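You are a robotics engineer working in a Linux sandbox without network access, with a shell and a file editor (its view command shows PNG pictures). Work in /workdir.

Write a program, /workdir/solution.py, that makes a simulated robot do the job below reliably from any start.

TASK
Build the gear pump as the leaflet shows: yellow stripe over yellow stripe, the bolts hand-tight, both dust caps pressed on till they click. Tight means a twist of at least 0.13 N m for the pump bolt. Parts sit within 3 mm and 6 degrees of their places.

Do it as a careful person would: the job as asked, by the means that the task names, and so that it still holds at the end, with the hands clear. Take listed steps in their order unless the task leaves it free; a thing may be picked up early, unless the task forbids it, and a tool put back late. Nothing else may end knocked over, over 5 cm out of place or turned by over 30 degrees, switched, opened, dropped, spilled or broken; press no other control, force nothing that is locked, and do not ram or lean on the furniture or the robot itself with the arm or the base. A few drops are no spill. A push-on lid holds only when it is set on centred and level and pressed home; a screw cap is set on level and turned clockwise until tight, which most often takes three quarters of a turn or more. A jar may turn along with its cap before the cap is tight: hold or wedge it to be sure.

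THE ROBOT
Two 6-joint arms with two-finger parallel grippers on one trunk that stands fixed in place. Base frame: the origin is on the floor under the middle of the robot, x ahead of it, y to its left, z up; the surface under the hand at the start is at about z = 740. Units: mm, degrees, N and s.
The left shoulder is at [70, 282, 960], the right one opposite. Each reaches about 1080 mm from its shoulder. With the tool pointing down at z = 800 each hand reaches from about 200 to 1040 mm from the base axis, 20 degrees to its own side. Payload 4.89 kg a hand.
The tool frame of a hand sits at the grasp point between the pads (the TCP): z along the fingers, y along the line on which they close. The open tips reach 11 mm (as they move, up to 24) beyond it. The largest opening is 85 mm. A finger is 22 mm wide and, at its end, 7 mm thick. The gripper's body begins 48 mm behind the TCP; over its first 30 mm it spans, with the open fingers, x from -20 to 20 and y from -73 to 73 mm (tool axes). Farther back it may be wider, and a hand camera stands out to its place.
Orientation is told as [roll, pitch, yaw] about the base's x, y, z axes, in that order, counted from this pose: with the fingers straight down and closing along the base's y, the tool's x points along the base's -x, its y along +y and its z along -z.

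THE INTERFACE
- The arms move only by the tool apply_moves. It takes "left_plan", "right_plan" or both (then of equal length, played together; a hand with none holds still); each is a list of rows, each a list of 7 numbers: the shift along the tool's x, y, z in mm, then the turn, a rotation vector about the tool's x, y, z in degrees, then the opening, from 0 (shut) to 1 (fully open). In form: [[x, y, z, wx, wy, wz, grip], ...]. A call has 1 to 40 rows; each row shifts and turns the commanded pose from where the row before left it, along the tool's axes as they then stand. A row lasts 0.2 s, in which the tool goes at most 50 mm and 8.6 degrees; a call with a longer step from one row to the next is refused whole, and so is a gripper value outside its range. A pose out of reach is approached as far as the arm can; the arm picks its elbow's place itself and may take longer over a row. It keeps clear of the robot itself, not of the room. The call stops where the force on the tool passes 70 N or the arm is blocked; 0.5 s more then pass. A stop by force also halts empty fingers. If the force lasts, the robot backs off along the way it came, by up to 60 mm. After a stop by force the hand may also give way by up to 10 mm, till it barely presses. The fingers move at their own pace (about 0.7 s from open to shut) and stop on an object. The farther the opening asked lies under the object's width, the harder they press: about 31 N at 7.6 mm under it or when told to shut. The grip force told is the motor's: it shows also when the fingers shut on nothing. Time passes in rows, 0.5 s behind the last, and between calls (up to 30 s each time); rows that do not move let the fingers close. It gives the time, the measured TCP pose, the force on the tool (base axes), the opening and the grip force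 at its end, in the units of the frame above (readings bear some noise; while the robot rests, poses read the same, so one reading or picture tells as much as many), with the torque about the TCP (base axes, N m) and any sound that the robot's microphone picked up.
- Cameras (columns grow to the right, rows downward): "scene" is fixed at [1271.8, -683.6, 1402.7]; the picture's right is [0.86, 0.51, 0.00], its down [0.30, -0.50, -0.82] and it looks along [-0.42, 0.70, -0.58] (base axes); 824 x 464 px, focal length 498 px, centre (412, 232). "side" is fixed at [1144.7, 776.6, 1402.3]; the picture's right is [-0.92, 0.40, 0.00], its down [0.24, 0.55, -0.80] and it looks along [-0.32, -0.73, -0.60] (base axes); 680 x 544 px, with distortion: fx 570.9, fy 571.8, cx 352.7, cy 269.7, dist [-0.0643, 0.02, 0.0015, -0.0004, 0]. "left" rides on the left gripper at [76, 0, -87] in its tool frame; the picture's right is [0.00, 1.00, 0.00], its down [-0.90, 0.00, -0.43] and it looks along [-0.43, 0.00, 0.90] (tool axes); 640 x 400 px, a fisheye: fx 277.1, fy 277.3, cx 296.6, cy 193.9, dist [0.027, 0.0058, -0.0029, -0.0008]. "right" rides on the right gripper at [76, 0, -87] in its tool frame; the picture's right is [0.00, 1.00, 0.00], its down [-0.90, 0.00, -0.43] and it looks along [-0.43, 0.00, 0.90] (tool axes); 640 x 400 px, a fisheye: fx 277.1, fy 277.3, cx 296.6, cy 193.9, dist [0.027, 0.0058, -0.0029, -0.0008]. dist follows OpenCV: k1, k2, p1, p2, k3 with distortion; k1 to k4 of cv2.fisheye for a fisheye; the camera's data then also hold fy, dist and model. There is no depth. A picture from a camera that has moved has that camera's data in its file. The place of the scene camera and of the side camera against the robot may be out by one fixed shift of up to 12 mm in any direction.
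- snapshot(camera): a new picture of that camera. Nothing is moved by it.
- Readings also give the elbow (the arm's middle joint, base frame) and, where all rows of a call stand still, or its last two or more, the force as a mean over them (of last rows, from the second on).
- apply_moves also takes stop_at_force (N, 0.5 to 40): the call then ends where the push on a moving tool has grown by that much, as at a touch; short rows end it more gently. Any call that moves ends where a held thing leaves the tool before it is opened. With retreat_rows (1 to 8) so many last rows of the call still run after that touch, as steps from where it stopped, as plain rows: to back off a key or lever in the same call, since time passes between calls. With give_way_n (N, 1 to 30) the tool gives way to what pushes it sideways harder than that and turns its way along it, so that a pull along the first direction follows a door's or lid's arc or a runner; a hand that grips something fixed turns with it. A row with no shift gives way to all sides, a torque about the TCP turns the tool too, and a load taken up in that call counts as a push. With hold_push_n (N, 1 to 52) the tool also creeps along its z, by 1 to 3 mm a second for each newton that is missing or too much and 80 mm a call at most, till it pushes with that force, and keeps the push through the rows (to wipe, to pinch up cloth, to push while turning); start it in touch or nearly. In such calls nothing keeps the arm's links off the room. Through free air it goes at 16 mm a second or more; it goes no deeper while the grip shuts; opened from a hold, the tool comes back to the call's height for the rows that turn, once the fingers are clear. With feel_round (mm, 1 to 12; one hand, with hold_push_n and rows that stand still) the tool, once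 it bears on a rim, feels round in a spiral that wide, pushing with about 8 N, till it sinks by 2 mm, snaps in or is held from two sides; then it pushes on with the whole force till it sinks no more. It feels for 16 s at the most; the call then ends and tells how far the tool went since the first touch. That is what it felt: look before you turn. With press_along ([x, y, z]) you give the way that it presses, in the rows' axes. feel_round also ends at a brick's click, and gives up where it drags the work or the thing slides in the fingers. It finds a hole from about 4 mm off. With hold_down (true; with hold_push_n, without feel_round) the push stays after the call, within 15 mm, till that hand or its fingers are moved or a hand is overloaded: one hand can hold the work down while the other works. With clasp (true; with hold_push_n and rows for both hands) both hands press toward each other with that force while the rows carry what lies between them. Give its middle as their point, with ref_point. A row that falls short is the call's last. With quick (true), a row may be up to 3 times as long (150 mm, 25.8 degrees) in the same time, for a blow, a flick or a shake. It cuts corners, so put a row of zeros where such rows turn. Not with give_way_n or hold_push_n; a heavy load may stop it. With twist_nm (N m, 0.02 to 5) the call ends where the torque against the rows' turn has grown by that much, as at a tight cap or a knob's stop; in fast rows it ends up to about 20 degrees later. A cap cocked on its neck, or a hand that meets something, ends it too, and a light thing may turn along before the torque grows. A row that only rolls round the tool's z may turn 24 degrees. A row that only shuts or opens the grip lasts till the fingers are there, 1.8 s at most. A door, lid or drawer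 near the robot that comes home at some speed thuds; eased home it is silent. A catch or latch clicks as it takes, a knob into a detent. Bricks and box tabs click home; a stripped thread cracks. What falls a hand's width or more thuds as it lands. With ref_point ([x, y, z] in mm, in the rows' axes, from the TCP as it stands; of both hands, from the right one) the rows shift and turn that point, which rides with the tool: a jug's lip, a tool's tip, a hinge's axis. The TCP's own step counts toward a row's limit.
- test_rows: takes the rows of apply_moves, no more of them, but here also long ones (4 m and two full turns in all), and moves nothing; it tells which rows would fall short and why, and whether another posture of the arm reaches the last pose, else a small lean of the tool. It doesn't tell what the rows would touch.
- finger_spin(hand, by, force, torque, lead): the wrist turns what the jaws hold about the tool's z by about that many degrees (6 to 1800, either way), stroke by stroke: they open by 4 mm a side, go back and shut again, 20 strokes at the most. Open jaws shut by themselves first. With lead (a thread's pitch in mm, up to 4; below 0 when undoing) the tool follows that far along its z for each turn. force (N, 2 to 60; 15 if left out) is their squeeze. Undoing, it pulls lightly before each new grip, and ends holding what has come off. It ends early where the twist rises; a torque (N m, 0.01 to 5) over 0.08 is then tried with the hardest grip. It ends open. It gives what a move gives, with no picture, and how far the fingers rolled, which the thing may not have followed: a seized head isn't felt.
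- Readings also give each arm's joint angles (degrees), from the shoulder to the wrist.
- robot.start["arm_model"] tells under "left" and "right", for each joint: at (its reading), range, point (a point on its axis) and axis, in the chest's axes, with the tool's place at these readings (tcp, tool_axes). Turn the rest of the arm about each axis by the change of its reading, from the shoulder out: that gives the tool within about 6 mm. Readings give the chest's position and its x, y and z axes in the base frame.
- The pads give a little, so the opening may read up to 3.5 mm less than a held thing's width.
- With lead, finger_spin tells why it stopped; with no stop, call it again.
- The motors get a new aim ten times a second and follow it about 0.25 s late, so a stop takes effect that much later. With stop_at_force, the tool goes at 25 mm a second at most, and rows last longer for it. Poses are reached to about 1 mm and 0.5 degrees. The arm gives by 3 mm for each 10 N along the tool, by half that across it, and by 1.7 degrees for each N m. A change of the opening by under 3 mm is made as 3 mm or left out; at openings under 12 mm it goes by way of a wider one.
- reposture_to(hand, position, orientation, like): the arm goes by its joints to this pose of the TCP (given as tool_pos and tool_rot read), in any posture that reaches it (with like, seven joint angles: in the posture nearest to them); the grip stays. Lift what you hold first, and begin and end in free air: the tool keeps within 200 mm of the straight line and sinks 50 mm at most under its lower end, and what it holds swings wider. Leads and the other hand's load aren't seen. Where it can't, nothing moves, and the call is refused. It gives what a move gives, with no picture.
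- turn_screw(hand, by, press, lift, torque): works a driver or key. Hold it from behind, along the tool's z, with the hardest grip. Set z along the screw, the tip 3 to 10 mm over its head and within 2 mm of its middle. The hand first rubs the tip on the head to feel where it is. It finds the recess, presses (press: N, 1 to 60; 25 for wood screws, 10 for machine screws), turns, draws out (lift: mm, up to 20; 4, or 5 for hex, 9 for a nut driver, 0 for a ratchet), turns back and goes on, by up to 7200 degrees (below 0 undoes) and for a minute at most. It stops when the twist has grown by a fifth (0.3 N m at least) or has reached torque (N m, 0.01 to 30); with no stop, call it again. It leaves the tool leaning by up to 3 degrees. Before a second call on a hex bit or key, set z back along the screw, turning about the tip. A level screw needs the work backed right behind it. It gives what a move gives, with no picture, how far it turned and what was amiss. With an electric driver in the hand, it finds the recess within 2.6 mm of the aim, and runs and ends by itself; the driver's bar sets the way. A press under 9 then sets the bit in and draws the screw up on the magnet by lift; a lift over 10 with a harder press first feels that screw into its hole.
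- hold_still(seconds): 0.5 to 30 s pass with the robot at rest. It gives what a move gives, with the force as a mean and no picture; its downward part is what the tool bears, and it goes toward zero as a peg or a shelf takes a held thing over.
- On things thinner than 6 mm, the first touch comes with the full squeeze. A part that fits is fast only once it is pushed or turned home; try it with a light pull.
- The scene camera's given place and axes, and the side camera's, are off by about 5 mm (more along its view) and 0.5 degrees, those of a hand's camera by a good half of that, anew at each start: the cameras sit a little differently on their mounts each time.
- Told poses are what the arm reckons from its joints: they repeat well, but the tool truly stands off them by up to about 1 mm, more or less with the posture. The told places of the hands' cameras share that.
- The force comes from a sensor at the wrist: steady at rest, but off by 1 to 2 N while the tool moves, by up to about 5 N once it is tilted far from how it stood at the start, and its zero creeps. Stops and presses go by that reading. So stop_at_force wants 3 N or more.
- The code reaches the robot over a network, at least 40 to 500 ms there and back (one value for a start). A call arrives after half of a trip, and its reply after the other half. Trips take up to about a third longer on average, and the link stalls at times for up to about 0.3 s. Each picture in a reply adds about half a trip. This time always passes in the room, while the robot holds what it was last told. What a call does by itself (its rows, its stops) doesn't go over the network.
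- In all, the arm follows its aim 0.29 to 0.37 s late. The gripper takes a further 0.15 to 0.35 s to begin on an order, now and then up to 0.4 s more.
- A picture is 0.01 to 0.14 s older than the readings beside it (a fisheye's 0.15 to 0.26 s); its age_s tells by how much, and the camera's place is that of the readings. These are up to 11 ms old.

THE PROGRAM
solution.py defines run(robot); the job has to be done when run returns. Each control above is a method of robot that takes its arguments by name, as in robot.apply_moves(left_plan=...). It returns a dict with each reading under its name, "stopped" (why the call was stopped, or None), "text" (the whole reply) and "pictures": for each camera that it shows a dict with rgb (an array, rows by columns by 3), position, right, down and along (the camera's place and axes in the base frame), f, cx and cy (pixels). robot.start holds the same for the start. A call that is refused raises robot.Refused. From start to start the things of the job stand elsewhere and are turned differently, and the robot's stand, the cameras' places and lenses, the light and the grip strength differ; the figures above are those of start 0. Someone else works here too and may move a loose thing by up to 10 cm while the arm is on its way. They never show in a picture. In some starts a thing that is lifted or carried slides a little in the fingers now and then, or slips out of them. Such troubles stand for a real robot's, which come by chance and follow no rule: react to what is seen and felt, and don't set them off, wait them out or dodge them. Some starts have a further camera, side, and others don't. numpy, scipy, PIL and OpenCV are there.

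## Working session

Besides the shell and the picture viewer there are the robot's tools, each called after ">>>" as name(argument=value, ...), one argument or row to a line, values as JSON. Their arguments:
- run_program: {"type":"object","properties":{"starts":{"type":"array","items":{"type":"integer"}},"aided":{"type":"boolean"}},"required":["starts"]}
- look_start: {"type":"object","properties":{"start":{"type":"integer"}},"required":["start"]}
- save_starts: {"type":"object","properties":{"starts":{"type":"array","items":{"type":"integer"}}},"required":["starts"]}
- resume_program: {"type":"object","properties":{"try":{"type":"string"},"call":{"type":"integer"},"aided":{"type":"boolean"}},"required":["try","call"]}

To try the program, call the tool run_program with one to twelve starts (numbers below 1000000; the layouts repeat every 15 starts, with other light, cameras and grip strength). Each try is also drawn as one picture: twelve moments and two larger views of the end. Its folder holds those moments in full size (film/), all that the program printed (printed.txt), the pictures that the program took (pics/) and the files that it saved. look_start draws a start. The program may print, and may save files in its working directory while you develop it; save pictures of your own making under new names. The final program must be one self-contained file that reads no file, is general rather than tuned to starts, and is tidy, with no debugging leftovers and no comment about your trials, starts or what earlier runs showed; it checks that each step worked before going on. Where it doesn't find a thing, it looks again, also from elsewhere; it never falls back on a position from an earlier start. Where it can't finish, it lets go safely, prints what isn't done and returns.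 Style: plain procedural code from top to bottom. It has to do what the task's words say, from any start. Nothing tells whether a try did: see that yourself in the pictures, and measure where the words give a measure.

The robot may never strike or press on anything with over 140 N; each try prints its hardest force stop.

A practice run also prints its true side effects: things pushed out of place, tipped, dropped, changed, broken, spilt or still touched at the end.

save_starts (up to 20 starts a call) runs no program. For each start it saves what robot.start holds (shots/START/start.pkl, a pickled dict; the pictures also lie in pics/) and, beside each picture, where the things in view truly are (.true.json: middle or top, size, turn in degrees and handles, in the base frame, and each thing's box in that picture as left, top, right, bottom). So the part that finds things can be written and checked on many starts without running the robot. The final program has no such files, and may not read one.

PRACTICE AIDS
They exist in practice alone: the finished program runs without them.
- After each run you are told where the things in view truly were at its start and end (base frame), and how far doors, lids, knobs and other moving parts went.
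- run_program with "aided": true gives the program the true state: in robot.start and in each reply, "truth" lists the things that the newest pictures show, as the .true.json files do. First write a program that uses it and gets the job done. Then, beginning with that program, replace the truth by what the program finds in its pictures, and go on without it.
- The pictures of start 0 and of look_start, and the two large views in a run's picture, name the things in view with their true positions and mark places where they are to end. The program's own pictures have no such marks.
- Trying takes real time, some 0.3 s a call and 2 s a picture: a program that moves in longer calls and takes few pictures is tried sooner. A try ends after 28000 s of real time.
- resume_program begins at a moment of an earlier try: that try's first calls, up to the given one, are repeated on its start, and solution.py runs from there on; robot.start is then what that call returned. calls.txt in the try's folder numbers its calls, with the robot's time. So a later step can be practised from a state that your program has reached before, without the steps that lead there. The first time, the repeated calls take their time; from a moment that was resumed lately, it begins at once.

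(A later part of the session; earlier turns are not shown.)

```bash
cd /workdir && cat src/50_grips.py
```

```text
# ---------------------------------------------------------------- grips

STAND_OFF = 55.0
LEAFLET_LEEWAY = 32.0
# How a plate is turned upright, a quarter at a time.
NEXT_WAY = {"upside down": "on end", "on edge": "on end", "on end": "upright", "upright": "upright"}


def tips_at(place, tilt, low, width, lead=None):
    """The tool pose whose tilted fingertips reach down to low over a place, their middle lead ahead of it."""
    lead = np.clip(tilt / 5, -11, 11) if lead is None else lead
    middle = (lead * np.cos(np.radians(tilt)), 0, low + 11 * abs(np.sin(np.radians(tilt))))
    return place @ shifted(pointing(0, tilt), middle) @ frame((0, 0, -tip_reach(width)))


def make_grip(place, tilt, low, width, spare, cost=0.0, final=True, lead=None):
    """A grip in the part's frame; final says that it is fit for putting the part into the pump."""
    return {"tool": tips_at(place, tilt, low, width, lead), "width": width, "open": width + spare, "release": width + spare,
            "final": final, "cost": cost + 0.5 * (tilt / 45) ** 2 + 1.5 * (spare < 8)}


def both_ways(*tilts):
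    return sorted({sign * tilt for tilt in tilts for sign in (1, -1)})


def clear_of(kind, grips):
    """The grips whose open fingers keep clear of the part itself."""
    part = [make_thing(kind, np.eye(4))]
    return [grip for grip in grips if distance_to(part, carry(grip["tool"], hand_balls(grip["open"])[:, :3])).min() > 1.2]


def plate_grips(kind):
    """Across the plate; and, only to fetch it from afar, by the housing's end wall or by a port of the cover."""
    width, low = HOLDS[kind]
    grips = [make_grip(flat(x, 0, 0, yaw), tilt, low + higher, width, spare, (x / 20) ** 2 + higher, abs(x) < 20 and not higher)
             for spare, higher in ((9, 0), (5, 0), (8, 2.5)) for yaw in (0, 180) for x in (0, -13, 13, -30, 30)
             for tilt in both_ways(0, 10, 20, 28, 36, 45, 55)]
    if kind == "housing":
        grips += [make_grip(flat(x, 0, 0, yaw), tilt, 13, 22.3, 9, 3.0, False)
                  for x in (-42.8, 42.8) for yaw in (90, 270) for tilt in both_ways(30, 36, 42, 47, 52)]
    return grips + clear_of(kind, [make_grip(flat(*port["middle"][:2], 0, yaw), tilt, 29.5, 2 * port["corner"], 9, 2.0, False)
                                   for port in PIECES[kind][2:] for yaw in range(0, 360, 15) for tilt in both_ways(20, 33, 44, 54)])


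def turning_grips(kind, way):
    """Across a plate that is not right side up. Those that lean far serve for a quarter turn: on to its end, and from there upright."""
    rest, body = resting(kind, way), PIECES[kind][0]
    size = 2 * abs(rest[:3, :3]) @ body["half"]
    top, grips = carry(rest, body["middle"])[2] + size[2] / 2, []
    stations = {"on end": [0], "on edge": (-30, 30), "upside down": (-25, 0, 25)}[way]
    for x, yaw, tilt, spare in itertools.product(stations, (0, 180), both_ways(0, 18, 36, 41, 46, 51, 56), (9, 6)):
        place, low = inverse(rest) @ flat(x, 0, 0, yaw), top - min(size[2] - 4, 30)
        grips.append(make_grip(place, tilt, low, size[1], spare, (x / 30) ** 2 + 2 * (abs(tilt) < 30), False, np.sign(tilt) * min(size[0] / 12, 6)))
    return clear_of(kind, grips)


@functools.cache
def skew_grips(kind):
    """Askew on a long lying part, which the shutting fingers swing round."""
    bench, grips = inverse(resting(kind, "lying")), []
    for station, skew, yaw, tilt in itertools.product((8, -12), both_ways(20, 38, 56), (0, 180), both_ways(20, 33, 43, 52)):
        grip = make_grip(bench @ flat(station, 0, 0, yaw + skew), tilt, 1.5, PIECES[kind][0]["corner"] * 2, 6 + 0.6 * abs(skew), 4.0, False)
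        grips.append(dict(grip, swing=bench @ turned(resting(kind, "lying"), skew * UP, (station, 0, 0))))
    return clear_of(kind, grips)


def fetching_grips(kind):
    """Only to fetch a stout lying part from an awkward place: by its two ends or, high or low and rolled round it, by its thickest piece."""
    bench, height = inverse(resting(kind, "lying")), height_of(kind)
    thick = max(PIECES[kind], key=lambda piece: piece["half"][0])
    radius, tilts, grips = thick["half"][0], both_ways(0, 12, 22, 30, 38, 46, 55), []
    place, lows = bench @ flat(thick["middle"][2] - height / 2, 0, 0), sorted({max(radius - 7, 1.5), min(radius - 2, 7.5)})
    for tilt, low, spare, turn in itertools.product(tilts, lows, (9, 6), (flat(0, 0, 0), flat(0, 0, 0, 180))):
        grips += [make_grip(bench @ turn @ flat(0, 0, 0, 90), tilt, low, height, spare, 3.0, False)] if height < 78 else []
        grips += [make_grip(frame(turn=(0, 0, roll)) @ place @ turn, tilt, low, 2 * radius, spare, 2.0 + abs(roll) / 10, False) for roll in (0, -15, 15)]
    return grips


def lying_grips(kind):
    """Leaning along a lying part, near its top. A bolt may also be taken lower on its shank, or rolled round it."""
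    bench, height, grips = inverse(resting(kind, "lying")), height_of(kind), []
    radius = max(piece["half"][0] for piece in PIECES[kind])
    for lean, (yaw, sign) in itertools.product((-55, -45, -30, -15, 0, 15, 30, 38, 45, 52, 60), ((0, -1), (180, 1))):
        cost = ((lean - 50) / 40) ** 2 if lean > 0 else 1.0
        if kind != "bolt":
            station = height / 2 - {"dowel": 13, "idler gear": 7, "drive gear": 7}.get(kind, 4)
            if lean >= 0 or "gear" not in kind:
                grips.append(make_grip(bench @ flat(station, 0, 0, yaw), sign * lean, max(radius - 7, 1.5), HOLDS[kind][0], 14, cost))
            continue
        station = np.interp(lean, (30, 45, 60), (10, 5.5, -5.5))
        for back, roll, spare in itertools.product((0, 10, 22), (0, -13, 13), (12, 7)):
            low = 1.5 + (12 + spare / 2) * abs(np.sin(np.radians(roll)))
            if back < 15 or not roll:
                place = frame(turn=(0, 0, roll)) @ bench @ flat(station - back, 0, 0, yaw)
                grip = make_grip(place, sign * lean, low, 10, spare, cost + back / 10 + abs(roll) / 10, lean >= 0 and not roll and back < 15)
                grips.append(dict(grip, release=28, off=tips_at(flat(0, 0, 0, yaw), -28 * sign, 60.7, 14, 12.7 * sign)))
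    return grips if kind in ("bolt", "dowel") else grips + fetching_grips(kind)


@functools.cache
def grips_for(kind, way):
    if kind in PLATES:
        return plate_grips(kind) if way == "upright" else turning_grips(kind, way)
    if way == "lying":
        return lying_grips(kind)
    width, low = HOLDS[kind]
    bench = inverse(resting(kind, way))
    if way == "upside down":
        leads = {tilt: np.sign(tilt) * min((width / 2 - 1.5) / np.cos(np.radians(tilt)) - 11, abs(tilt) / 5) for tilt in both_ways(0, 20, 35, 40, 45, 50, 55)}
        return [make_grip(bench, tilt, 1.5, width, spare, 0.0, False, lead) for tilt, lead in leads.items() for spare in (12, 7)]
    return ([make_grip(bench, tilt, low, width, spare) for spare in (12, 7) for tilt in both_ways(0, 10, 20, 28, 36, 44, 52, 60)]
            + [make_grip(bench, tilt, low + 1, width, 12, 3.0, False, 3) for tilt in (38, 43, 47, 51, 55)])


def same_poses(kind, way, pose):
    """All poses that put the part in the same place. The cover's stripe is told only when it is upright."""
    if kind in PLATES:
        return pose[None] if (kind, way) == ("cover", "upright") else np.array([pose, pose @ flat(0, 0, 0, 180)])
    if way != "lying":
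        return np.array([pose @ flat(0, 0, 0, yaw) for yaw in np.arange(0, 360, 7.5)])
    return np.array([pose, pose @ frame(height_of(kind) * UP, (180, 0, 0))]) if kind in ("bushing", "dowel") else pose[None]


def tool_costs(hand, tools, widths, things, clearings):
    """The strain of an array of tool poses, with one width for each column, and of the poses by which they are left."""
    costs = np.full(tools.shape[:2], np.inf)
    for width in set(widths):
        which = np.equal(widths, width)
        poses = tools[:, which].reshape(-1, 4, 4)
        cost = strain(hand, poses, width, things)
        for clearing in clearings:
            able = np.isfinite(cost)
            cost[able] += 0.3 * strain(hand, clearing(poses[able]), width, things)
        costs[:, which] = cost.reshape(len(tools), -1)
    return costs


def bench_costs(hand, poses, grips, things):
    """For each pose of a loose part and each grip, the cost of picking it up or setting it down so."""
    tools = poses[:, None] @ np.array([grip["tool"] for grip in grips])
    clearings = [lambda tool: tool @ frame((0, 0, -STAND_OFF)), lambda tool: tool @ frame((0, 0, -20)), lambda tool: raised(tool, 8)]
    return (tool_costs(hand, tools, [grip["open"] for grip in grips], things, clearings)
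            + np.minimum(0.2 * slant_of(tools, (0, 0, 20)) ** 2, 2) + [grip["cost"] for grip in grips])


def release_lift(step, grip):
    """How far over its seat a part is let go, so that the fingertips stay clear of what is built."""
    deck = max([height_of("base")] + [plate["fitted"][1][2] + thickness_of(plate["kind"]) for plate in named(*PLATES) if plate["fitted"]])
    lift = deck + 2 - carry(grip["tool"], finger_balls(grip["width"])[0][:, :3])[:, 2].min() - step[1][2]
    return lift if lift > 3 else 0.0


def seat_pose(hand, step):
    """Where a part belongs, as this hand reckons. What goes on the cover follows the cover's play."""
    return world["pump"][hand] @ (world["cover shift"] if step[2] > 120 else np.eye(4)) @ frame(step[1])


def pump_costs(hand, step, grips, things):
    """For each grip the best pose of the part in the pump, and the cost of putting it there."""
    seats, rise = same_poses(step[0], "upright", seat_pose(hand, step)), step[2] - step[1][2]
    lifts = np.array([release_lift(step, grip) for grip in grips])
    apt = (lifts < rise - 5) & [grip["final"] for grip in grips]
    costs = np.full((len(seats), len(grips)), np.inf)
    if apt.any():
        tools = seats[:, None] @ np.array([grip["tool"] for grip in grips])[apt]
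        widths = np.array([grip["release"] for grip in grips])[apt]
        costs[:, apt] = tool_costs(hand, shifted(tools, lifts[apt, None] * UP), widths, things, [lambda tool: raised(tool, 15)])
        costs[:, apt] += 0.3 * tool_costs(hand, raised(tools, rise + 12), widths, things, [])
        if "off" in grips[0]:
            costs[:, apt] += 0.5 * tool_costs(hand, seats[:, None] @ np.array([grip["off"] for grip in grips])[apt], widths, things, [])
    return seats[costs.argmin(0)], costs.min(0)


# ---------------------------------------------------------------- planning a move

def pick_options(thing, spared=(), added=(), grips=None):
    """The ways to pick a part up, the best first."""
    grips = grips or grips_for(thing["kind"], thing["way"])
    poses, options = same_poses(thing["kind"], thing["way"], thing["pose"]), []
    tools = poses[:, None] @ np.array([grip["tool"] for grip in grips])
    for hand in SIDE:
        costs = bench_costs(hand, poses, grips, obstacles(hand, thing, *spared) + list(added))
        costs += failures_like(tools) + 0.2 * (hand != world["busy"])
        options += [{"hand": hand, "grip": grip, "from": poses[best], "tool": poses[best] @ grip["tool"], "cost": cost}
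                    for grip, best, cost in zip(grips, costs.argmin(0), costs.min(0)) if np.isfinite(cost)]
    return sorted(options, key=lambda option: option["cost"])


def least_cost(options):
    return min([np.inf] + [option["cost"] for option in options])


def finished_pump():
    return make_thing("pump", world["pump"]["left"], [slab(None, 108, 58, 42, 139)])


def free_spots(thing, count):
    """Places on the mat with room for this part, spread over the reach of both hands."""
    places = np.array([(x, y, BENCH + 8) for x in range(620, 921, 25) for y in range(-450, 451, 25)], float)
    room = distance_to(others(thing), places, 150.0) - length(thing["corners"] - thing["middle"]).max()
    places, room = places[room > min(15, room.max() - 10)], room[room > min(15, room.max() - 10)]
    chosen = [np.argmax(room)]
    while len(chosen) < min(count, len(places)):
        chosen.append(np.argmax(length(places[:, None] - places[chosen]).min(1) + 1.5 * np.minimum(room, 50)))
    return places[chosen, :2]


def direct_plans(thing, step, options):
    """The options that lead straight into the pump."""
    plans = []
    for hand in SIDE:
        own = [option for option in options if option["hand"] == hand]
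        if own:
            seats, costs = pump_costs(hand, step, [option["grip"] for option in own], obstacles(hand, thing))
            plans += [dict(option, move=fit, step=step, to=seat, cost=option["cost"] + cost) for option, seat, cost in zip(own, seats, costs)]
    return [plan for plan in plans if np.isfinite(plan["cost"])]


def sets_down(grip, poses):
    """Whether a part so held can rest in one of these poses, with the tool from above and the fingers clear of the bench."""
    tools = poses @ grip["tool"]
    heights = tools[:, 2, :3] @ finger_balls(grip["open"])[0][:, :3].T + tools[:, 2, 3:]
    return ((tools[:, 2, 2] < -0.5) & (heights.min(1) > BENCH + 0.4)).any()


def resting_plans(thing, options, way):
    """The options that lead to a rest of this way on the bench, from which a good grip leads on into the pump."""
    kind, step = thing["kind"], next(step for step in world["steps"] if step[0] == thing["kind"])
    yaws = range(0, 360, 30) if kind in PLATES or way == "lying" else [0]
    rests = [flat(x, y, BENCH, yaw) @ resting(kind, way) for x, y in free_spots(thing, 12) for yaw in yaws]
    poses = np.concatenate([same_poses(kind, way, rest)[::2 if len(yaws) == 1 else 1] for rest in rests])
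    if way == "lying" != thing["way"]:
        poses = np.array([pose @ flat(0, 0, 0, roll) for pose in poses for roll in (0, 180)])
    grips, onward, plans = grips_for(kind, way), np.full(len(rests), 30.0), []
    for hand in SIDE:
        lasts = pump_costs(hand, step, grips, obstacles(hand, thing))[1]
        if kind in PLATES and way != "upright":
            further = same_poses(kind, "on end", raised(resting(kind, NEXT_WAY[way]), BENCH))
            lasts = np.array([(7 if way == "on end" else 14) + 6 * (not sets_down(grip, further)) for grip in grips])
        best = np.argsort(lasts + [grip["cost"] for grip in grips])[:8]
        costs = bench_costs(hand, poses, [grips[index] for index in best], obstacles(hand, thing) + [finished_pump()])
        onward = np.minimum(onward, (costs + lasts[best]).reshape(len(rests), -1).min(1))
    for hand in SIDE:
        own = [option for option in options if option["hand"] == hand and sets_down(option["grip"], poses[:2])][:8]
        if own:
            costs = bench_costs(hand, poses, [dict(option["grip"], cost=0) for option in own], obstacles(hand, thing))
            costs += np.repeat(onward, len(poses) // len(rests))[:, None] + 5 * (kind in CAPS and way == "lying")
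            plans += [dict(option, move=fetch, to=poses[best], rest=rests[best * len(rests) // len(poses)], way=way, cost=option["cost"] + cost + 1.5)
                      for option, best, cost in zip(own, costs.argmin(0), costs.min(0))]
    return [plan for plan in plans if np.isfinite(plan["cost"])]


def bench_plans(thing, options):
    """Ways to set a part down in a handier place, resting as it does or turned a quarter toward upright."""
    kind, way = thing["kind"], thing["way"]
    if kind in PLATES:
        ways = {way, NEXT_WAY[way]}
    elif kind in ("bolt", "dowel"):
        ways = {"lying"}
    else:
        ways = {way} if "gear" in kind else {way, "lying" if way == "upside down" else "upright"}
    return [plan for way in sorted(ways) for plan in resting_plans(thing, options, way)]


def swing_plans(thing):
    """Ways to swing a long lying part round by a pinch askew."""
    if thing["way"] != "lying" or thing["kind"] not in ("bolt", "dowel"):
        return []
    plans = {}
    for option in pick_options(thing, grips=skew_grips(thing["kind"])):
        pose = option["from"] @ option["grip"]["swing"]
        if pose.round().tobytes() not in plans:
            onward = least_cost(pick_options(dict(thing, pose=pose), [thing]))
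            plans[pose.round().tobytes()] = dict(option, move=swing, to=pose, cost=option["cost"] + onward)
    return list(plans.values())


def handy_starts(tools, spared):
    """For each hand the handiest of these poses of its shut fingers, with their costs."""
    starts = []
    for hand in SIDE if len(tools) else []:
        costs = bench_costs(hand, tools, [{"tool": np.eye(4), "open": 0, "cost": 0}], obstacles(hand, *spared))[:, 0] + 3 * failures_like(tools)
        best = np.argsort(costs)[:min(60, np.isfinite(costs).sum())]
        starts += [(hand, tools[best], costs[best])] if len(best) else []
    return starts


def shove_plans(thing, move, starts, way, run_up, extra):
    """Ways to shove a part over the bench in one direction, from these starts, to where a grip comes easier."""
    skin, shares, plans = carry(thing["pose"], skin_of(thing["kind"])) + 3 * UP, np.linspace(0.1, 1, 8)[:, None], []
    for reach in (30, 60, 110) if starts else []:
        room = distance_to(others(thing), skin + shares[:, None] * reach * way).min(1)
        choices = []
        for hand, tools, costs in starts:
            along = [strain(hand, shifted(tools, shift), 0, obstacles(hand, thing)) for shift in shares * (run_up + reach) * way]
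            costs = costs + np.max(along, 0)
            choices.append({"move": move, "hand": hand, "tool": tools[costs.argmin()], "shift": (run_up + reach) * way,
                            "to": shifted(thing["pose"], reach * way), "cost": extra + 0.3 * costs.min()})
        plan = min(choices, key=lambda choice: choice["cost"])
        if np.isinf(plan["cost"]) or room.min() < min(8, distance_to(others(thing), skin).min() - 1):
            break
        moved = dict(thing, pose=plan["to"])
        onward = min(least_cost(pick_options(moved, [thing])), length(middle_of(moved) - shoulder_of(plan["hand"])) / 20 + 200 / (room[-1] + 10))
        plans.append(dict(plan, cost=plan["cost"] + onward))
    return plans


def drag_plans(thing):
    """Ways to draw a plate by its rim, or a lying part lengthwise, under the shut fingertips."""
    if thing["kind"] in PLATES and thing["way"] == "upright":
        rim, outward = rim_of(thing["pieces"][0], 20)
        points, ways, extra = carry(thing["pose"], rim - 10 * outward + thing["pieces"][0]["half"][2] * UP), ring(1, 12), 3
    elif thing["way"] == "lying":
        axis = carry(thing["pose"], np.linspace(6, height_of(thing["kind"]) - 5, 6)[:, None] * UP)
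        points, ways, extra = axis - distance_to([thing], axis)[:, None] * UP, unit(thing["pose"][:3, 2] * [[1, 1, 0], [-1, -1, 0]]), 10
    else:
        return []
    tools = np.array([tips_at(flat(x, y, 0, yaw), tilt, z, 0, 11) for x, y, z in points
                      for yaw in range(-180, 180, 10) for tilt in (15, 25, 33, 39, 44, 49, 54)])
    balls = hand_balls(0)[:, :3] @ tools[:, :3, :3].swapaxes(1, 2) + tools[:, None, :3, 3]
    starts = handy_starts(tools[distance_to([thing], balls).min(1) > -1.5], [thing])
    return [plan for way in ways for plan in shove_plans(thing, drag, starts, way, 0, extra)]


def sweep_plans(thing):
    """Ways to push a part ahead of the shut fingertips, which start behind it and keep low."""
    skin, tips, plans = carry(thing["pose"], skin_of(thing["kind"])), [], []
    for yaw, tilt, spin in itertools.product(range(0, 360, 15), (8, 25, 40, 52), range(0, 360, 90)):
        tool = pointing(yaw, tilt) @ flat(0, 0, 0, spin)
        points = carry(tool, hand_balls(0)[:, :3])
        lowest = np.r_[points[points[:, 2] < points[:, 2].min() + 3, :2].mean(0), points[:, 2].min()]
        tips += [shifted(tool, low * UP - lowest) for low in thing["floor"] + np.array([2, FOOT_PLATE + 1.5]) if low < skin[:, 2].max() - 4]
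    for way in carry(world["pump"]["left"], ring(1, 12)) - world["pump"]["left"][:3, 3]:
        across, middle = np.cross(UP, way), skin.mean(0) * (1, 1, 0)
        run_up = 17 - ((skin - middle) @ way).min()
        tools = np.concatenate([shifted(np.array(tips), middle - run_up * way + share * np.ptp(skin @ across) * across) for share in (-0.25, 0, 0.25)])
        onward = [strain(hand, shifted(tools, 40 * way), 0, obstacles(hand, thing)) for hand in SIDE]
        plans += shove_plans(thing, sweep, handy_starts(tools[np.isfinite(onward).any(0)], []), way, 10, 8)
    return plans


def slide_plan(offset):
    """How to slide the leaflet and its foot along their length, to this offset from their own place."""
    stand, plans = named("leaflet foot", "leaflet"), []
    pose = stand[1]["pose"]
    reach = offset - (pose[:3, 3] - stand[1]["home"]) @ pose[:3, 0]
    side, shift = np.sign(reach), reach * pose[:3, 0]
    stages = {share: [dict(part, pose=shifted(part["pose"], share * shift)) for part in stand] for share in (0, 0.5, 1)}
    swept = np.vstack([carry(stages[share][0]["pose"], skin_of("leaflet foot")) for share in (0.5, 1)])
    blocked = abs(reach) < 10 or distance_to(named("clutter", "base", "low rack", "tall rack", "plate stand"), swept).min() < 0
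    extra = np.inf if blocked else 4 + 6 * (distance_to(loose(*COUNTS), swept).min() < 3)
    tools = np.array([shifted(pointing(yaw_of(pose) + yaw, side * sign * tilt), carry(pose, (-side * 210, 0, 0)))
                      @ frame((11 * side * sign, 0, -tip_reach(0))) for yaw, sign in ((0, 1), (180, -1)) for tilt in (15, 25, 35, 45, 55)])
    for hand in SIDE:
        costs = sum(strain(hand, shifted(tools, share * shift - 15 * unit(shift)), 0, obstacles(hand, *stand) + stage)
                    for share, stage in stages.items())
        plans.append({"move": slide_leaflet, "hand": hand, "tool": tools[costs.argmin()], "shift": shift, "stand": stages[1],
                      "cost": extra + 0.2 * costs.min()})
    return min(plans, key=lambda plan: plan["cost"])


def slide_plans(thing):
    """Ways to slide the leaflet aside so that an elbow gets past it; beyond its leeway only where it can be slid back."""
    stand, things = named("leaflet foot", "leaflet"), world["things"]
    plans = {offset: slide_plan(offset) for offset in both_ways(LEAFLET_LEEWAY, 70, 110, 150) if stand}
    for offset, plan in plans.items():
        world["things"] = others(*named("leaflet foot", "leaflet")) + plan["stand"]
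        if abs(offset) > LEAFLET_LEEWAY:
            plan["cost"] += slide_plan(0)["cost"] + abs(offset) / 50
        if np.isfinite(plan["cost"]):
            onward = least_cost(pick_options(thing))
            plan["cost"] += min(onward, least_cost(drag_plans(thing)) + 4) if onward > 12 else onward
    world["things"] = things
    return list(plans.values())


def loose(*kinds):
    return [thing for thing in named(*kinds) if not thing["fitted"]]


def plan_move(thing, step):
    """The part to move next and how, so that this one gets into the pump or, with no step, to a handier place."""
    options = pick_options(thing)
    if least_cost(options) > 9:
        for other in sorted(loose(*COUNTS), key=lambda other: length(middle_of(other) - middle_of(thing)))[1:5]:
            if least_cost(pick_options(thing, [other])) < min(least_cost(options) - 3, 20):
                plans = bench_plans(other, pick_options(other))
                if plans:
                    return other, min(plans, key=lambda plan: plan["cost"])
        plans = []
        for more_plans in (swing_plans, drag_plans, slide_plans, sweep_plans) if not thing["sunk"] else []:
            plans += more_plans(thing) if least_cost(plans + options) > 11 or more_plans != sweep_plans else []
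        if least_cost(plans) < least_cost(options):
            return thing, min(plans, key=lambda plan: plan["cost"])
    plans = direct_plans(thing, step, options) if step and (thing["kind"] not in CAPS or thing["way"] == "upright") else []
    if least_cost(plans) > least_cost(options) + 4:
        plans += bench_plans(thing, options)
    return thing, min(plans, key=lambda plan: plan["cost"], default=None)


def gets_out_of_reach(thing):
    """Whether a part will be hard to get at once the pump stands, and had better be fetched now."""
    spared = loose(*COUNTS)
    later = least_cost(pick_options(thing, spared, [finished_pump()]))
    return later > 9 or later > max(5, least_cost(pick_options(thing, spared)) + 2)
```

```bash
cd /workdir && cat src/10_geometry.py src/15_arm.py
```

```text
# ---------------------------------------------------------------- poses and solids

def frame(position=(0, 0, 0), turn=(0, 0, 0)):
    """A 4 x 4 pose from a position and a rotation vector."""
    pose = np.eye(4)
    pose[:3, :3] = cv2.Rodrigues(np.radians(np.array(turn, float)))[0]
    pose[:3, 3] = position
    return pose


def flat(x, y, z, yaw=0.0):
    return frame((x, y, z), (0, 0, yaw))


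def pointing(yaw, tilt):
    """The tool pointing down, its fingers swung by tilt away from its camera's side."""
    return flat(0, 0, 0, yaw) @ frame(turn=(0, -tilt, 0)) @ DOWN


def inverse(pose):
    return np.linalg.inv(pose)


def carry(pose, points):
    return np.asarray(points, float) @ pose[:3, :3].T + pose[:3, 3]


def shifted(pose, shift):
    moved = pose.copy()
    moved[..., :3, 3] += shift
    return moved


def raised(pose, height):
    return shifted(pose, (0, 0, height))


def turned(pose, turn, about):
    """The pose after a turn, given in the base's axes, about a point."""
    return frame(about, turn) @ shifted(pose, -np.asarray(about))


def turn_of(pose):
    return np.degrees(Rotation.from_matrix(pose[..., :3, :3]).as_rotvec())


def yaw_of(pose):
    return np.degrees(np.arctan2(pose[1, 0], pose[0, 0]))


def length(vector):
    return np.sqrt(np.einsum("...i,...i", vector, vector))


def unit(vector):
    return vector / (length(vector)[..., None] + 1e-12)


def ring(radius, count, start=0.0):
    angles = np.radians(start + np.arange(count) * 360 / count)
    return radius * np.stack([np.cos(angles), np.sin(angles), 0 * angles], 1)


def gap(a, b):
    """Distance and angle between two poses."""
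    return length(a[..., :3, 3] - b[..., :3, 3]), length(turn_of(inverse(a) @ b))


def between(a, b, step, turn_step=7.0):
    """Poses along the straight way from a to b, without a and with b."""
    distance, angle = gap(a, b)
    count = int(max(1, np.ceil(distance / step), np.ceil(angle / turn_step)))
    turn, shift = turn_of(inverse(a) @ b), b[:3, 3] - a[:3, 3]
    return [shifted(a @ frame(turn=turn * share), shift * share) for share in np.arange(1, count + 1) / count]


def make_thing(kind, pose, pieces=None):
    pieces = pieces or PIECES[kind]
    low = np.min([piece["middle"] - piece["half"] for piece in pieces], 0)
    high = np.max([piece["middle"] + piece["half"] for piece in pieces], 0)
    return {"kind": kind, "pose": pose, "pieces": pieces, "fitted": False, "middle": (low + high) / 2,
            "corners": np.array(list(itertools.product(*zip(low, high))))}


def middle_of(thing):
    return carry(thing["pose"], thing["middle"])


def end_for_end(thing):
    """The thing's pose after a half turn about the vertical through its middle."""
    return turned(thing["pose"], 180 * UP, middle_of(thing))


def top_of(thing):
    """The height of the upper face of a level thing's first piece."""
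    body = thing["pieces"][0]
    return carry(thing["pose"], body["middle"])[2] + body["half"][2]


def height_of(kind):
    return max(piece["middle"][2] + piece["half"][2] for piece in PIECES[kind])


def thickness_of(kind):
    return 2 * PIECES[kind][0]["half"][2]


def others(*things):
    return [thing for thing in world["things"] if not any(thing is one for one in things)]


def piece_distance(piece, points):
    over = abs(points - piece["middle"]) - piece["half"]
    x, y, z = over[..., 0] + piece["corner"], over[..., 1] + piece["corner"], over[..., 2]
    side = np.hypot(np.maximum(x, 0), np.maximum(y, 0)) + np.minimum(np.maximum(x, y), 0) - piece["corner"]
    return np.hypot(np.maximum(side, 0), np.maximum(z, 0)) + np.minimum(np.maximum(side, z), 0)


def distance_to(things, points, far=90.0):
    """Each point's distance to the nearest of these things, below 0 inside."""
    nearest = np.full(points.shape[:-1], far)
    for thing in things:
        corners = carry(thing["pose"], thing["corners"])
        near = np.ones(nearest.shape, bool)
        for axis, (low, high) in enumerate(zip(corners.min(0) - far, corners.max(0) + far)):
            near &= (points[..., axis] > low) & (points[..., axis] < high)
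        if near.any():
            local = carry(inverse(thing["pose"]), points[near])
            nearest[near] = np.min([nearest[near]] + [piece_distance(piece, local) for piece in thing["pieces"]], 0)
    return nearest


def rim_of(piece, spacing):
    """Points round a piece at the height of its middle, with the way outward at each."""
    corner, (x, y) = piece["corner"], piece["half"][:2] - piece["corner"]
    points, outward = [], []
    for quarter, centre in enumerate(np.array([(x, y, 0), (-x, y, 0), (-x, -y, 0), (x, -y, 0)])):
        count = int(np.ceil(2.5 * corner / spacing))
        ways = ring(1, 4 * count, 45 / count)[quarter * count:(quarter + 1) * count]
        side, reach = ring(1, 4)[quarter], (y, x)[quarter % 2]
        steps = int(np.ceil(2 * reach / spacing))
        back = (np.arange(steps)[:, None] + 0.5) * 2 * reach / max(steps, 1) * np.cross(side, UP)
        points += [centre + corner * side + back, centre + corner * ways]
        outward += [np.tile(side, (len(back), 1)), ways]
    return piece["middle"] + np.vstack(points), np.vstack(outward)


def skin_of(kind):
    """Points on a part's sides and underside, in its own frame."""
    points = []
    for piece in PIECES[kind]:
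        rim, half = rim_of(piece, 14)[0], piece["half"][2] * UP
        points += [rim + share * half for share in np.linspace(-1, 1, 2 + int(half[2] / 8))]
        points += [piece["middle"] + share * (rim - piece["middle"]) - half for share in (0.2, 0.6) if piece["half"][0] > 12]
    return np.vstack(points)


def resting(kind, way):
    """How a thing rests on a level surface at z = 0. The way of a leaning plate is given as its turn from upright."""
    if way == "upright":
        return np.eye(4)
    if way == "lying" and kind == "bolt":
        return frame((-38, 0, 4.6), (0, 85.2, 0))
    if way == "lying":
        return frame((-height_of(kind) / 2, 0, max(piece["half"][0] for piece in PIECES[kind])), (0, 90, 0))
    pose = frame(turn={"upside down": (180, 0, 0), "on edge": (90, 0, 0), "on end": (0, 90, 0)}.get(way, way))
    return shifted(pose, -np.r_[carry(pose, PIECES[kind][0]["middle"])[:2], carry(pose, skin_of(kind))[:, 2].min()])


def way_of(pose):
    """The way of resting that is nearest to a plate's pose."""
    return ("on end", "on edge", "upright" if pose[2, 2] > 0 else "upside down")[np.argmax(abs(pose[2, :3]) * (1, 1, 1.3))]


# ---------------------------------------------------------------- the arms

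UPPER_ARM, FOREARM, WRIST_ASIDE, WRIST_AHEAD, HAND_LENGTH = 425.0, 392.0, 134.0, 100.0, 242.0
CAMERA_PLACE = np.array([76.0, 0.0, -87.0])
# The first joint is kept from swinging outward, since the room beside the robot is not mapped.
JOINT_RANGES = np.array([(-26, 120), (-60, 108), (9, 160), (-20, 250), (18, 162), (-172, 172)], float)


def shoulder_of(hand):
    return np.array([60.0, 420.0 * SIDE[hand], 960.0])


def joints_for(hand, poses):
    """The six joint angles for each tool pose; not finite where the arm cannot take it."""
    side, x, z = SIDE[hand], poses[..., :3, 0], poses[..., :3, 2]
    hub = poses[..., :3, 3] - HAND_LENGTH * z - shoulder_of(hand)
    with np.errstate(invalid="ignore"):
        heading = np.arctan2(hub[..., 1], hub[..., 0]) + side * np.arcsin(WRIST_ASIDE / length(hub[..., :2]))
        ahead = np.stack([np.cos(heading), np.sin(heading), 0 * heading], -1)
        left = np.cross(UP, ahead)
        link = unit(np.cross(z, left))
        wrist = hub - WRIST_AHEAD * link
        out, up = (wrist * ahead).sum(-1), wrist[..., 2]
        elbow = np.arccos((out ** 2 + up ** 2 - UPPER_ARM ** 2 - FOREARM ** 2) / (2 * UPPER_ARM * FOREARM))
        lift = np.arctan2(out, up) - np.arctan2(FOREARM * np.sin(elbow), UPPER_ARM + FOREARM * np.cos(elbow))
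        pitch = lift + elbow + np.arctan2(link[..., 2], (link * ahead).sum(-1))
        swing = np.pi / 2 + side * np.arctan2((z * left).sum(-1), (z * np.cross(left, link)).sum(-1))
        roll = side * np.arctan2((np.cross(link, x) * z).sum(-1), -(link * x).sum(-1))
        joints = np.degrees(np.stack([-side * heading, lift, elbow, pitch, swing, roll], -1))
    return joints


def links_of(hand, joints):
    """The tool poses for these joint angles, and balls (x, y, z, radius) that enclose the arm."""
    side, angles = SIDE[hand], np.radians(joints)[..., None]
    heading, lift, elbow, pitch, swing, roll = np.moveaxis(angles, -2, 0)
    ahead = np.concatenate([np.cos(heading), -side * np.sin(heading), 0 * heading], -1)
    left = np.cross(UP, ahead)
    inward = -side * left
    rising = ahead * np.sin(lift) + UP * np.cos(lift)
    bend = shoulder_of(hand) + UPPER_ARM * rising
    onward = ahead * np.sin(lift + elbow) + UP * np.cos(lift + elbow)
    wrist = bend + FOREARM * onward
    link = ahead * np.cos(lift + elbow - pitch) - UP * np.sin(lift + elbow - pitch)
    hub = wrist + WRIST_ASIDE * inward + WRIST_AHEAD * link
    z = np.cross(left, link) * np.sin(swing) + inward * np.cos(swing)
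    x = side * np.cross(z, link) * np.sin(roll) - link * np.cos(roll)
    poses = np.zeros(z.shape[:-1] + (4, 4))
    poses[..., :3, :], poses[..., 3, 3] = np.stack([x, np.cross(z, x), z, hub + HAND_LENGTH * z], -1), 1
    upper, fore = bend + 138 * inward, bend + 7 * inward
    tubes = [(upper - UPPER_ARM * rising, upper - 140 * rising, 54, 8), (upper - 110 * rising, upper + 19 * inward, 79, 5), (upper, upper, 79, 1),
             (fore, fore + 70 * onward, 57, 3), (fore + 100 * onward, fore + 310 * onward, 39, 9),
             (fore + 330 * onward, fore + 402 * onward, 63, 4), (wrist, wrist + 120 * inward, 44, 5),
             (hub - 118 * link, hub + 10 * link, 47, 5), (hub - 20 * z, hub + 100 * z, 44, 5)]
    balls = [np.concatenate([a + (b - a) * share, radius + 0 * heading], -1)
             for a, b, radius, count in tubes for share in np.linspace(0, 1, count)]
    return poses, np.stack(balls, -2)


def tip_reach(width):
    """How far the fingertips stand beyond the TCP at this opening."""
    return float(np.interp(width, (0, 10, 21, 34, 47, 59, 72, 85), (24, 24.4, 24.1, 23.1, 21.6, 19.4, 15.9, 10.7)))


def finger_balls(width):
    """The finger on the +y side as balls in the tool's frame: the pad, and the links behind it."""
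    y, z = width / 2, tip_reach(width)
    crank = np.interp(width, (0, 58, 85), (56, 62, 62)), np.interp(width, (0, 85), (-64, -88))
    pad = [(x, y + out, z - back, 0) for x in np.linspace(-11, 11, 5)
           for out, back in ((0, 0), (7, 0), (0, 9), (14, 7), (0, 18), (15, 18), (0, 28), (17, 28), (0, 37))]
    links = [ball for x in (-1, 1) for ball in (
        (7 * x, y + 17, z - 40, 6.5), (9 * x, y + 25.5, z - 51, 7), (14 * x, y + 7.5, z - 44.5, 6),
        (9 * x, (y + 25.5 + crank[0]) / 2, (z - 51 + crank[1]) / 2, 8), (9 * x, *crank, 9))]
    return np.array(pad, float), np.array(links)


def hand_balls(width):
    finger = np.vstack(finger_balls(width))
    body = [(x, y, -60, 12) for x in (-8, 8) for y in (-25, 0, 25)]
    body += [(0, 0, -105, 42), (-41, 0, -100, 26), (48, 0, -108, 20), (72, 0, -96, 24), (90, 0, -96, 24)]
    return np.vstack([finger, finger * (1, -1, 1, 1), body])


def within_ranges(joints):
    return ((joints > JOINT_RANGES[:, 0]) & (joints < JOINT_RANGES[:, 1])).all(-1)


def room_at(hand, joints, balls, things):
    """The least distance of the arm and these tool balls to the bench and to each thing, for each row of joint angles."""
    poses, arm = links_of(hand, joints)
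    centres = np.concatenate([arm[..., :3], balls[:, :3] @ poses[:, :3, :3].swapaxes(1, 2) + poses[:, None, :3, 3]], 1)
    radii = np.concatenate([arm[0, :, 3], balls[:, 3]])
    low, high = centres - radii[:, None], centres + radii[:, None]
    room = np.full((1 + len(things), len(joints)), 40.0)
    room[0] = low[..., 2].min(1) - BENCH
    for row, thing in zip(room[1:], things):
        corners = carry(thing["pose"], thing["corners"])
        near = low[..., 2] < corners[:, 2].max() + 40
        near[near] = ((low[near] < corners.max(0) + 40) & (high[near] > corners.min(0) - 40)).all(1)
        which, ball = np.nonzero(near)
        np.minimum.at(row, which, distance_to([thing], centres[near], 110.0) - radii[ball])
    return room


def strain(hand, poses, width, things):
    """How awkward each tool pose is, by its nearness to things and to the joints' ends; infinite where it cannot be."""
    joints = joints_for(hand, poses)
    cost, able = np.full(len(poses), np.inf), within_ranges(joints)
    if able.any():
        joints = joints[able]
        room = room_at(hand, joints, hand_balls(width), things)
        nearness = (6 / (np.maximum(room[1:], 0) + 1) ** 1.3 * (room[1:] < 25)).sum(0)
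        awkward = nearness + (14 / joints[:, 2]) ** 2 + 0.3 * (joints[:, 5] / 172) ** 4
        cost[able] = np.where(room.min(0) > 0.4, awkward, np.inf)
    return cost


def chain(stops):
    """Joint angles in small steps through these stops."""
    pace = np.array([0.7, 0.7, 1.0, 2.0, 2.0, 4.0])
    legs = [np.linspace(a, b, 2 + int((abs(b - a) / pace).sum()))[1:] for a, b in zip(stops, stops[1:])]
    return np.vstack([stops[0]] + legs)


def high_detours(first, last):
    """Joint angles by which the arm may pass over things, the plainest way first."""
    lift, fold = np.array([0, -1, 0, -1, 0, 0]), np.array([0, -0.8, 1, 0.2, 0, 0])
    lifts = sorted(itertools.product((0, 3, 6, 10, 15, 22), repeat=2), key=sum)
    detours = [[first + a * lift, last + b * lift] for a, b in lifts]
    chance = np.random.default_rng(0)
    for _ in range(120):
        a, b, c = chance.uniform(0, (12, 12, 30))
        halfway = first + chance.uniform() * (last - first) + c * lift + chance.normal(0, 20) * fold
        halfway += chance.normal(0, (12, 0, 0, 10, 10, 30))
        detours.append([first + a * lift + chance.uniform(0, 12) * fold, halfway, last + b * lift + chance.uniform(0, 12) * fold])
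    return detours


def low_detours(hand, first, last, balls, things):
    """Joint angles by which the hand keeps close over the bench, so that its load cannot fall far; the lowest way first."""
    ends = links_of(hand, np.array([first, last]))[0]
    share = np.linspace(0, 1, 8 + int(sum(gap(*ends)) / 20))[:, None]
    line = links_of(hand, first + share * (last - first))[0]
    own = (line[:, 2, :3] @ balls[:, :3].T + line[:, 2, 3:] - balls[:, 3]).min(1) - BENCH
    aside, heights, detours = unit(np.cross(UP, (ends[1] - ends[0])[:3, 3])), np.arange(12, 200, 12.0), []
    for bulge in (0, 40, -40, 80, -80, 140, -140):
        way = shifted(line, bulge * np.sin(np.pi * share) * aside - own[:, None] * UP)
        joints = joints_for(hand, np.array([raised(way, height) for height in heights]))
        free = within_ranges(joints)
        free[free] = room_at(hand, joints[free], balls, things).min(0) > 11 if free.any() else []
        floor = np.where(free.any(0), heights[free.argmax(0)], own)
        floor[[0, -1]] = own[[0, -1]]
        floor = (ndimage.maximum_filter1d(floor, 3) - 30 * (len(share) - 1) * abs(share - share.T)).max(1)
        way = shifted(way, floor[:, None] * UP)
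        detours.append((length(np.diff(way[:, :3, 3], axis=0)) @ floor[1:], joints_for(hand, way[1:-1])))
    return [detour for _, detour in sorted(detours, key=lambda pair: pair[0]) if np.isfinite(detour).all()]


def find_route(hand, start, goal, balls, things, loaded):
    """Tool poses from start to goal that keep clear of everything, or None."""
    first, last = ends = joints_for(hand, np.array([start, goal]))
    if not np.isfinite(ends).all():
        return None
    end_room = room_at(hand, ends, balls, things).min(0)
    choices = [(7, detour) for detour in low_detours(hand, first, last, balls, things)] if loaded else []
    for wanted, detour in choices + list(itertools.product((22, 8), high_detours(first, last))):
        joints = chain([first, *detour, last])
        if ((joints < np.minimum(JOINT_RANGES[:, 0], ends.min(0))) | (joints > np.maximum(JOINT_RANGES[:, 1], ends.max(0)))).any():
            continue
        poses = links_of(hand, joints)[0]
        gone = np.r_[0, np.cumsum(length(np.diff(poses[:, :3, 3], axis=0)))]
        need = np.minimum(*(room - 1.5 + 0.25 * np.maximum(way - 50, 0) for room, way in zip(end_room, (gone, gone[-1] - gone))))
        if (room_at(hand, joints, balls, things).min(0) > np.minimum(need, wanted)).all():
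            return poses
    return None
```

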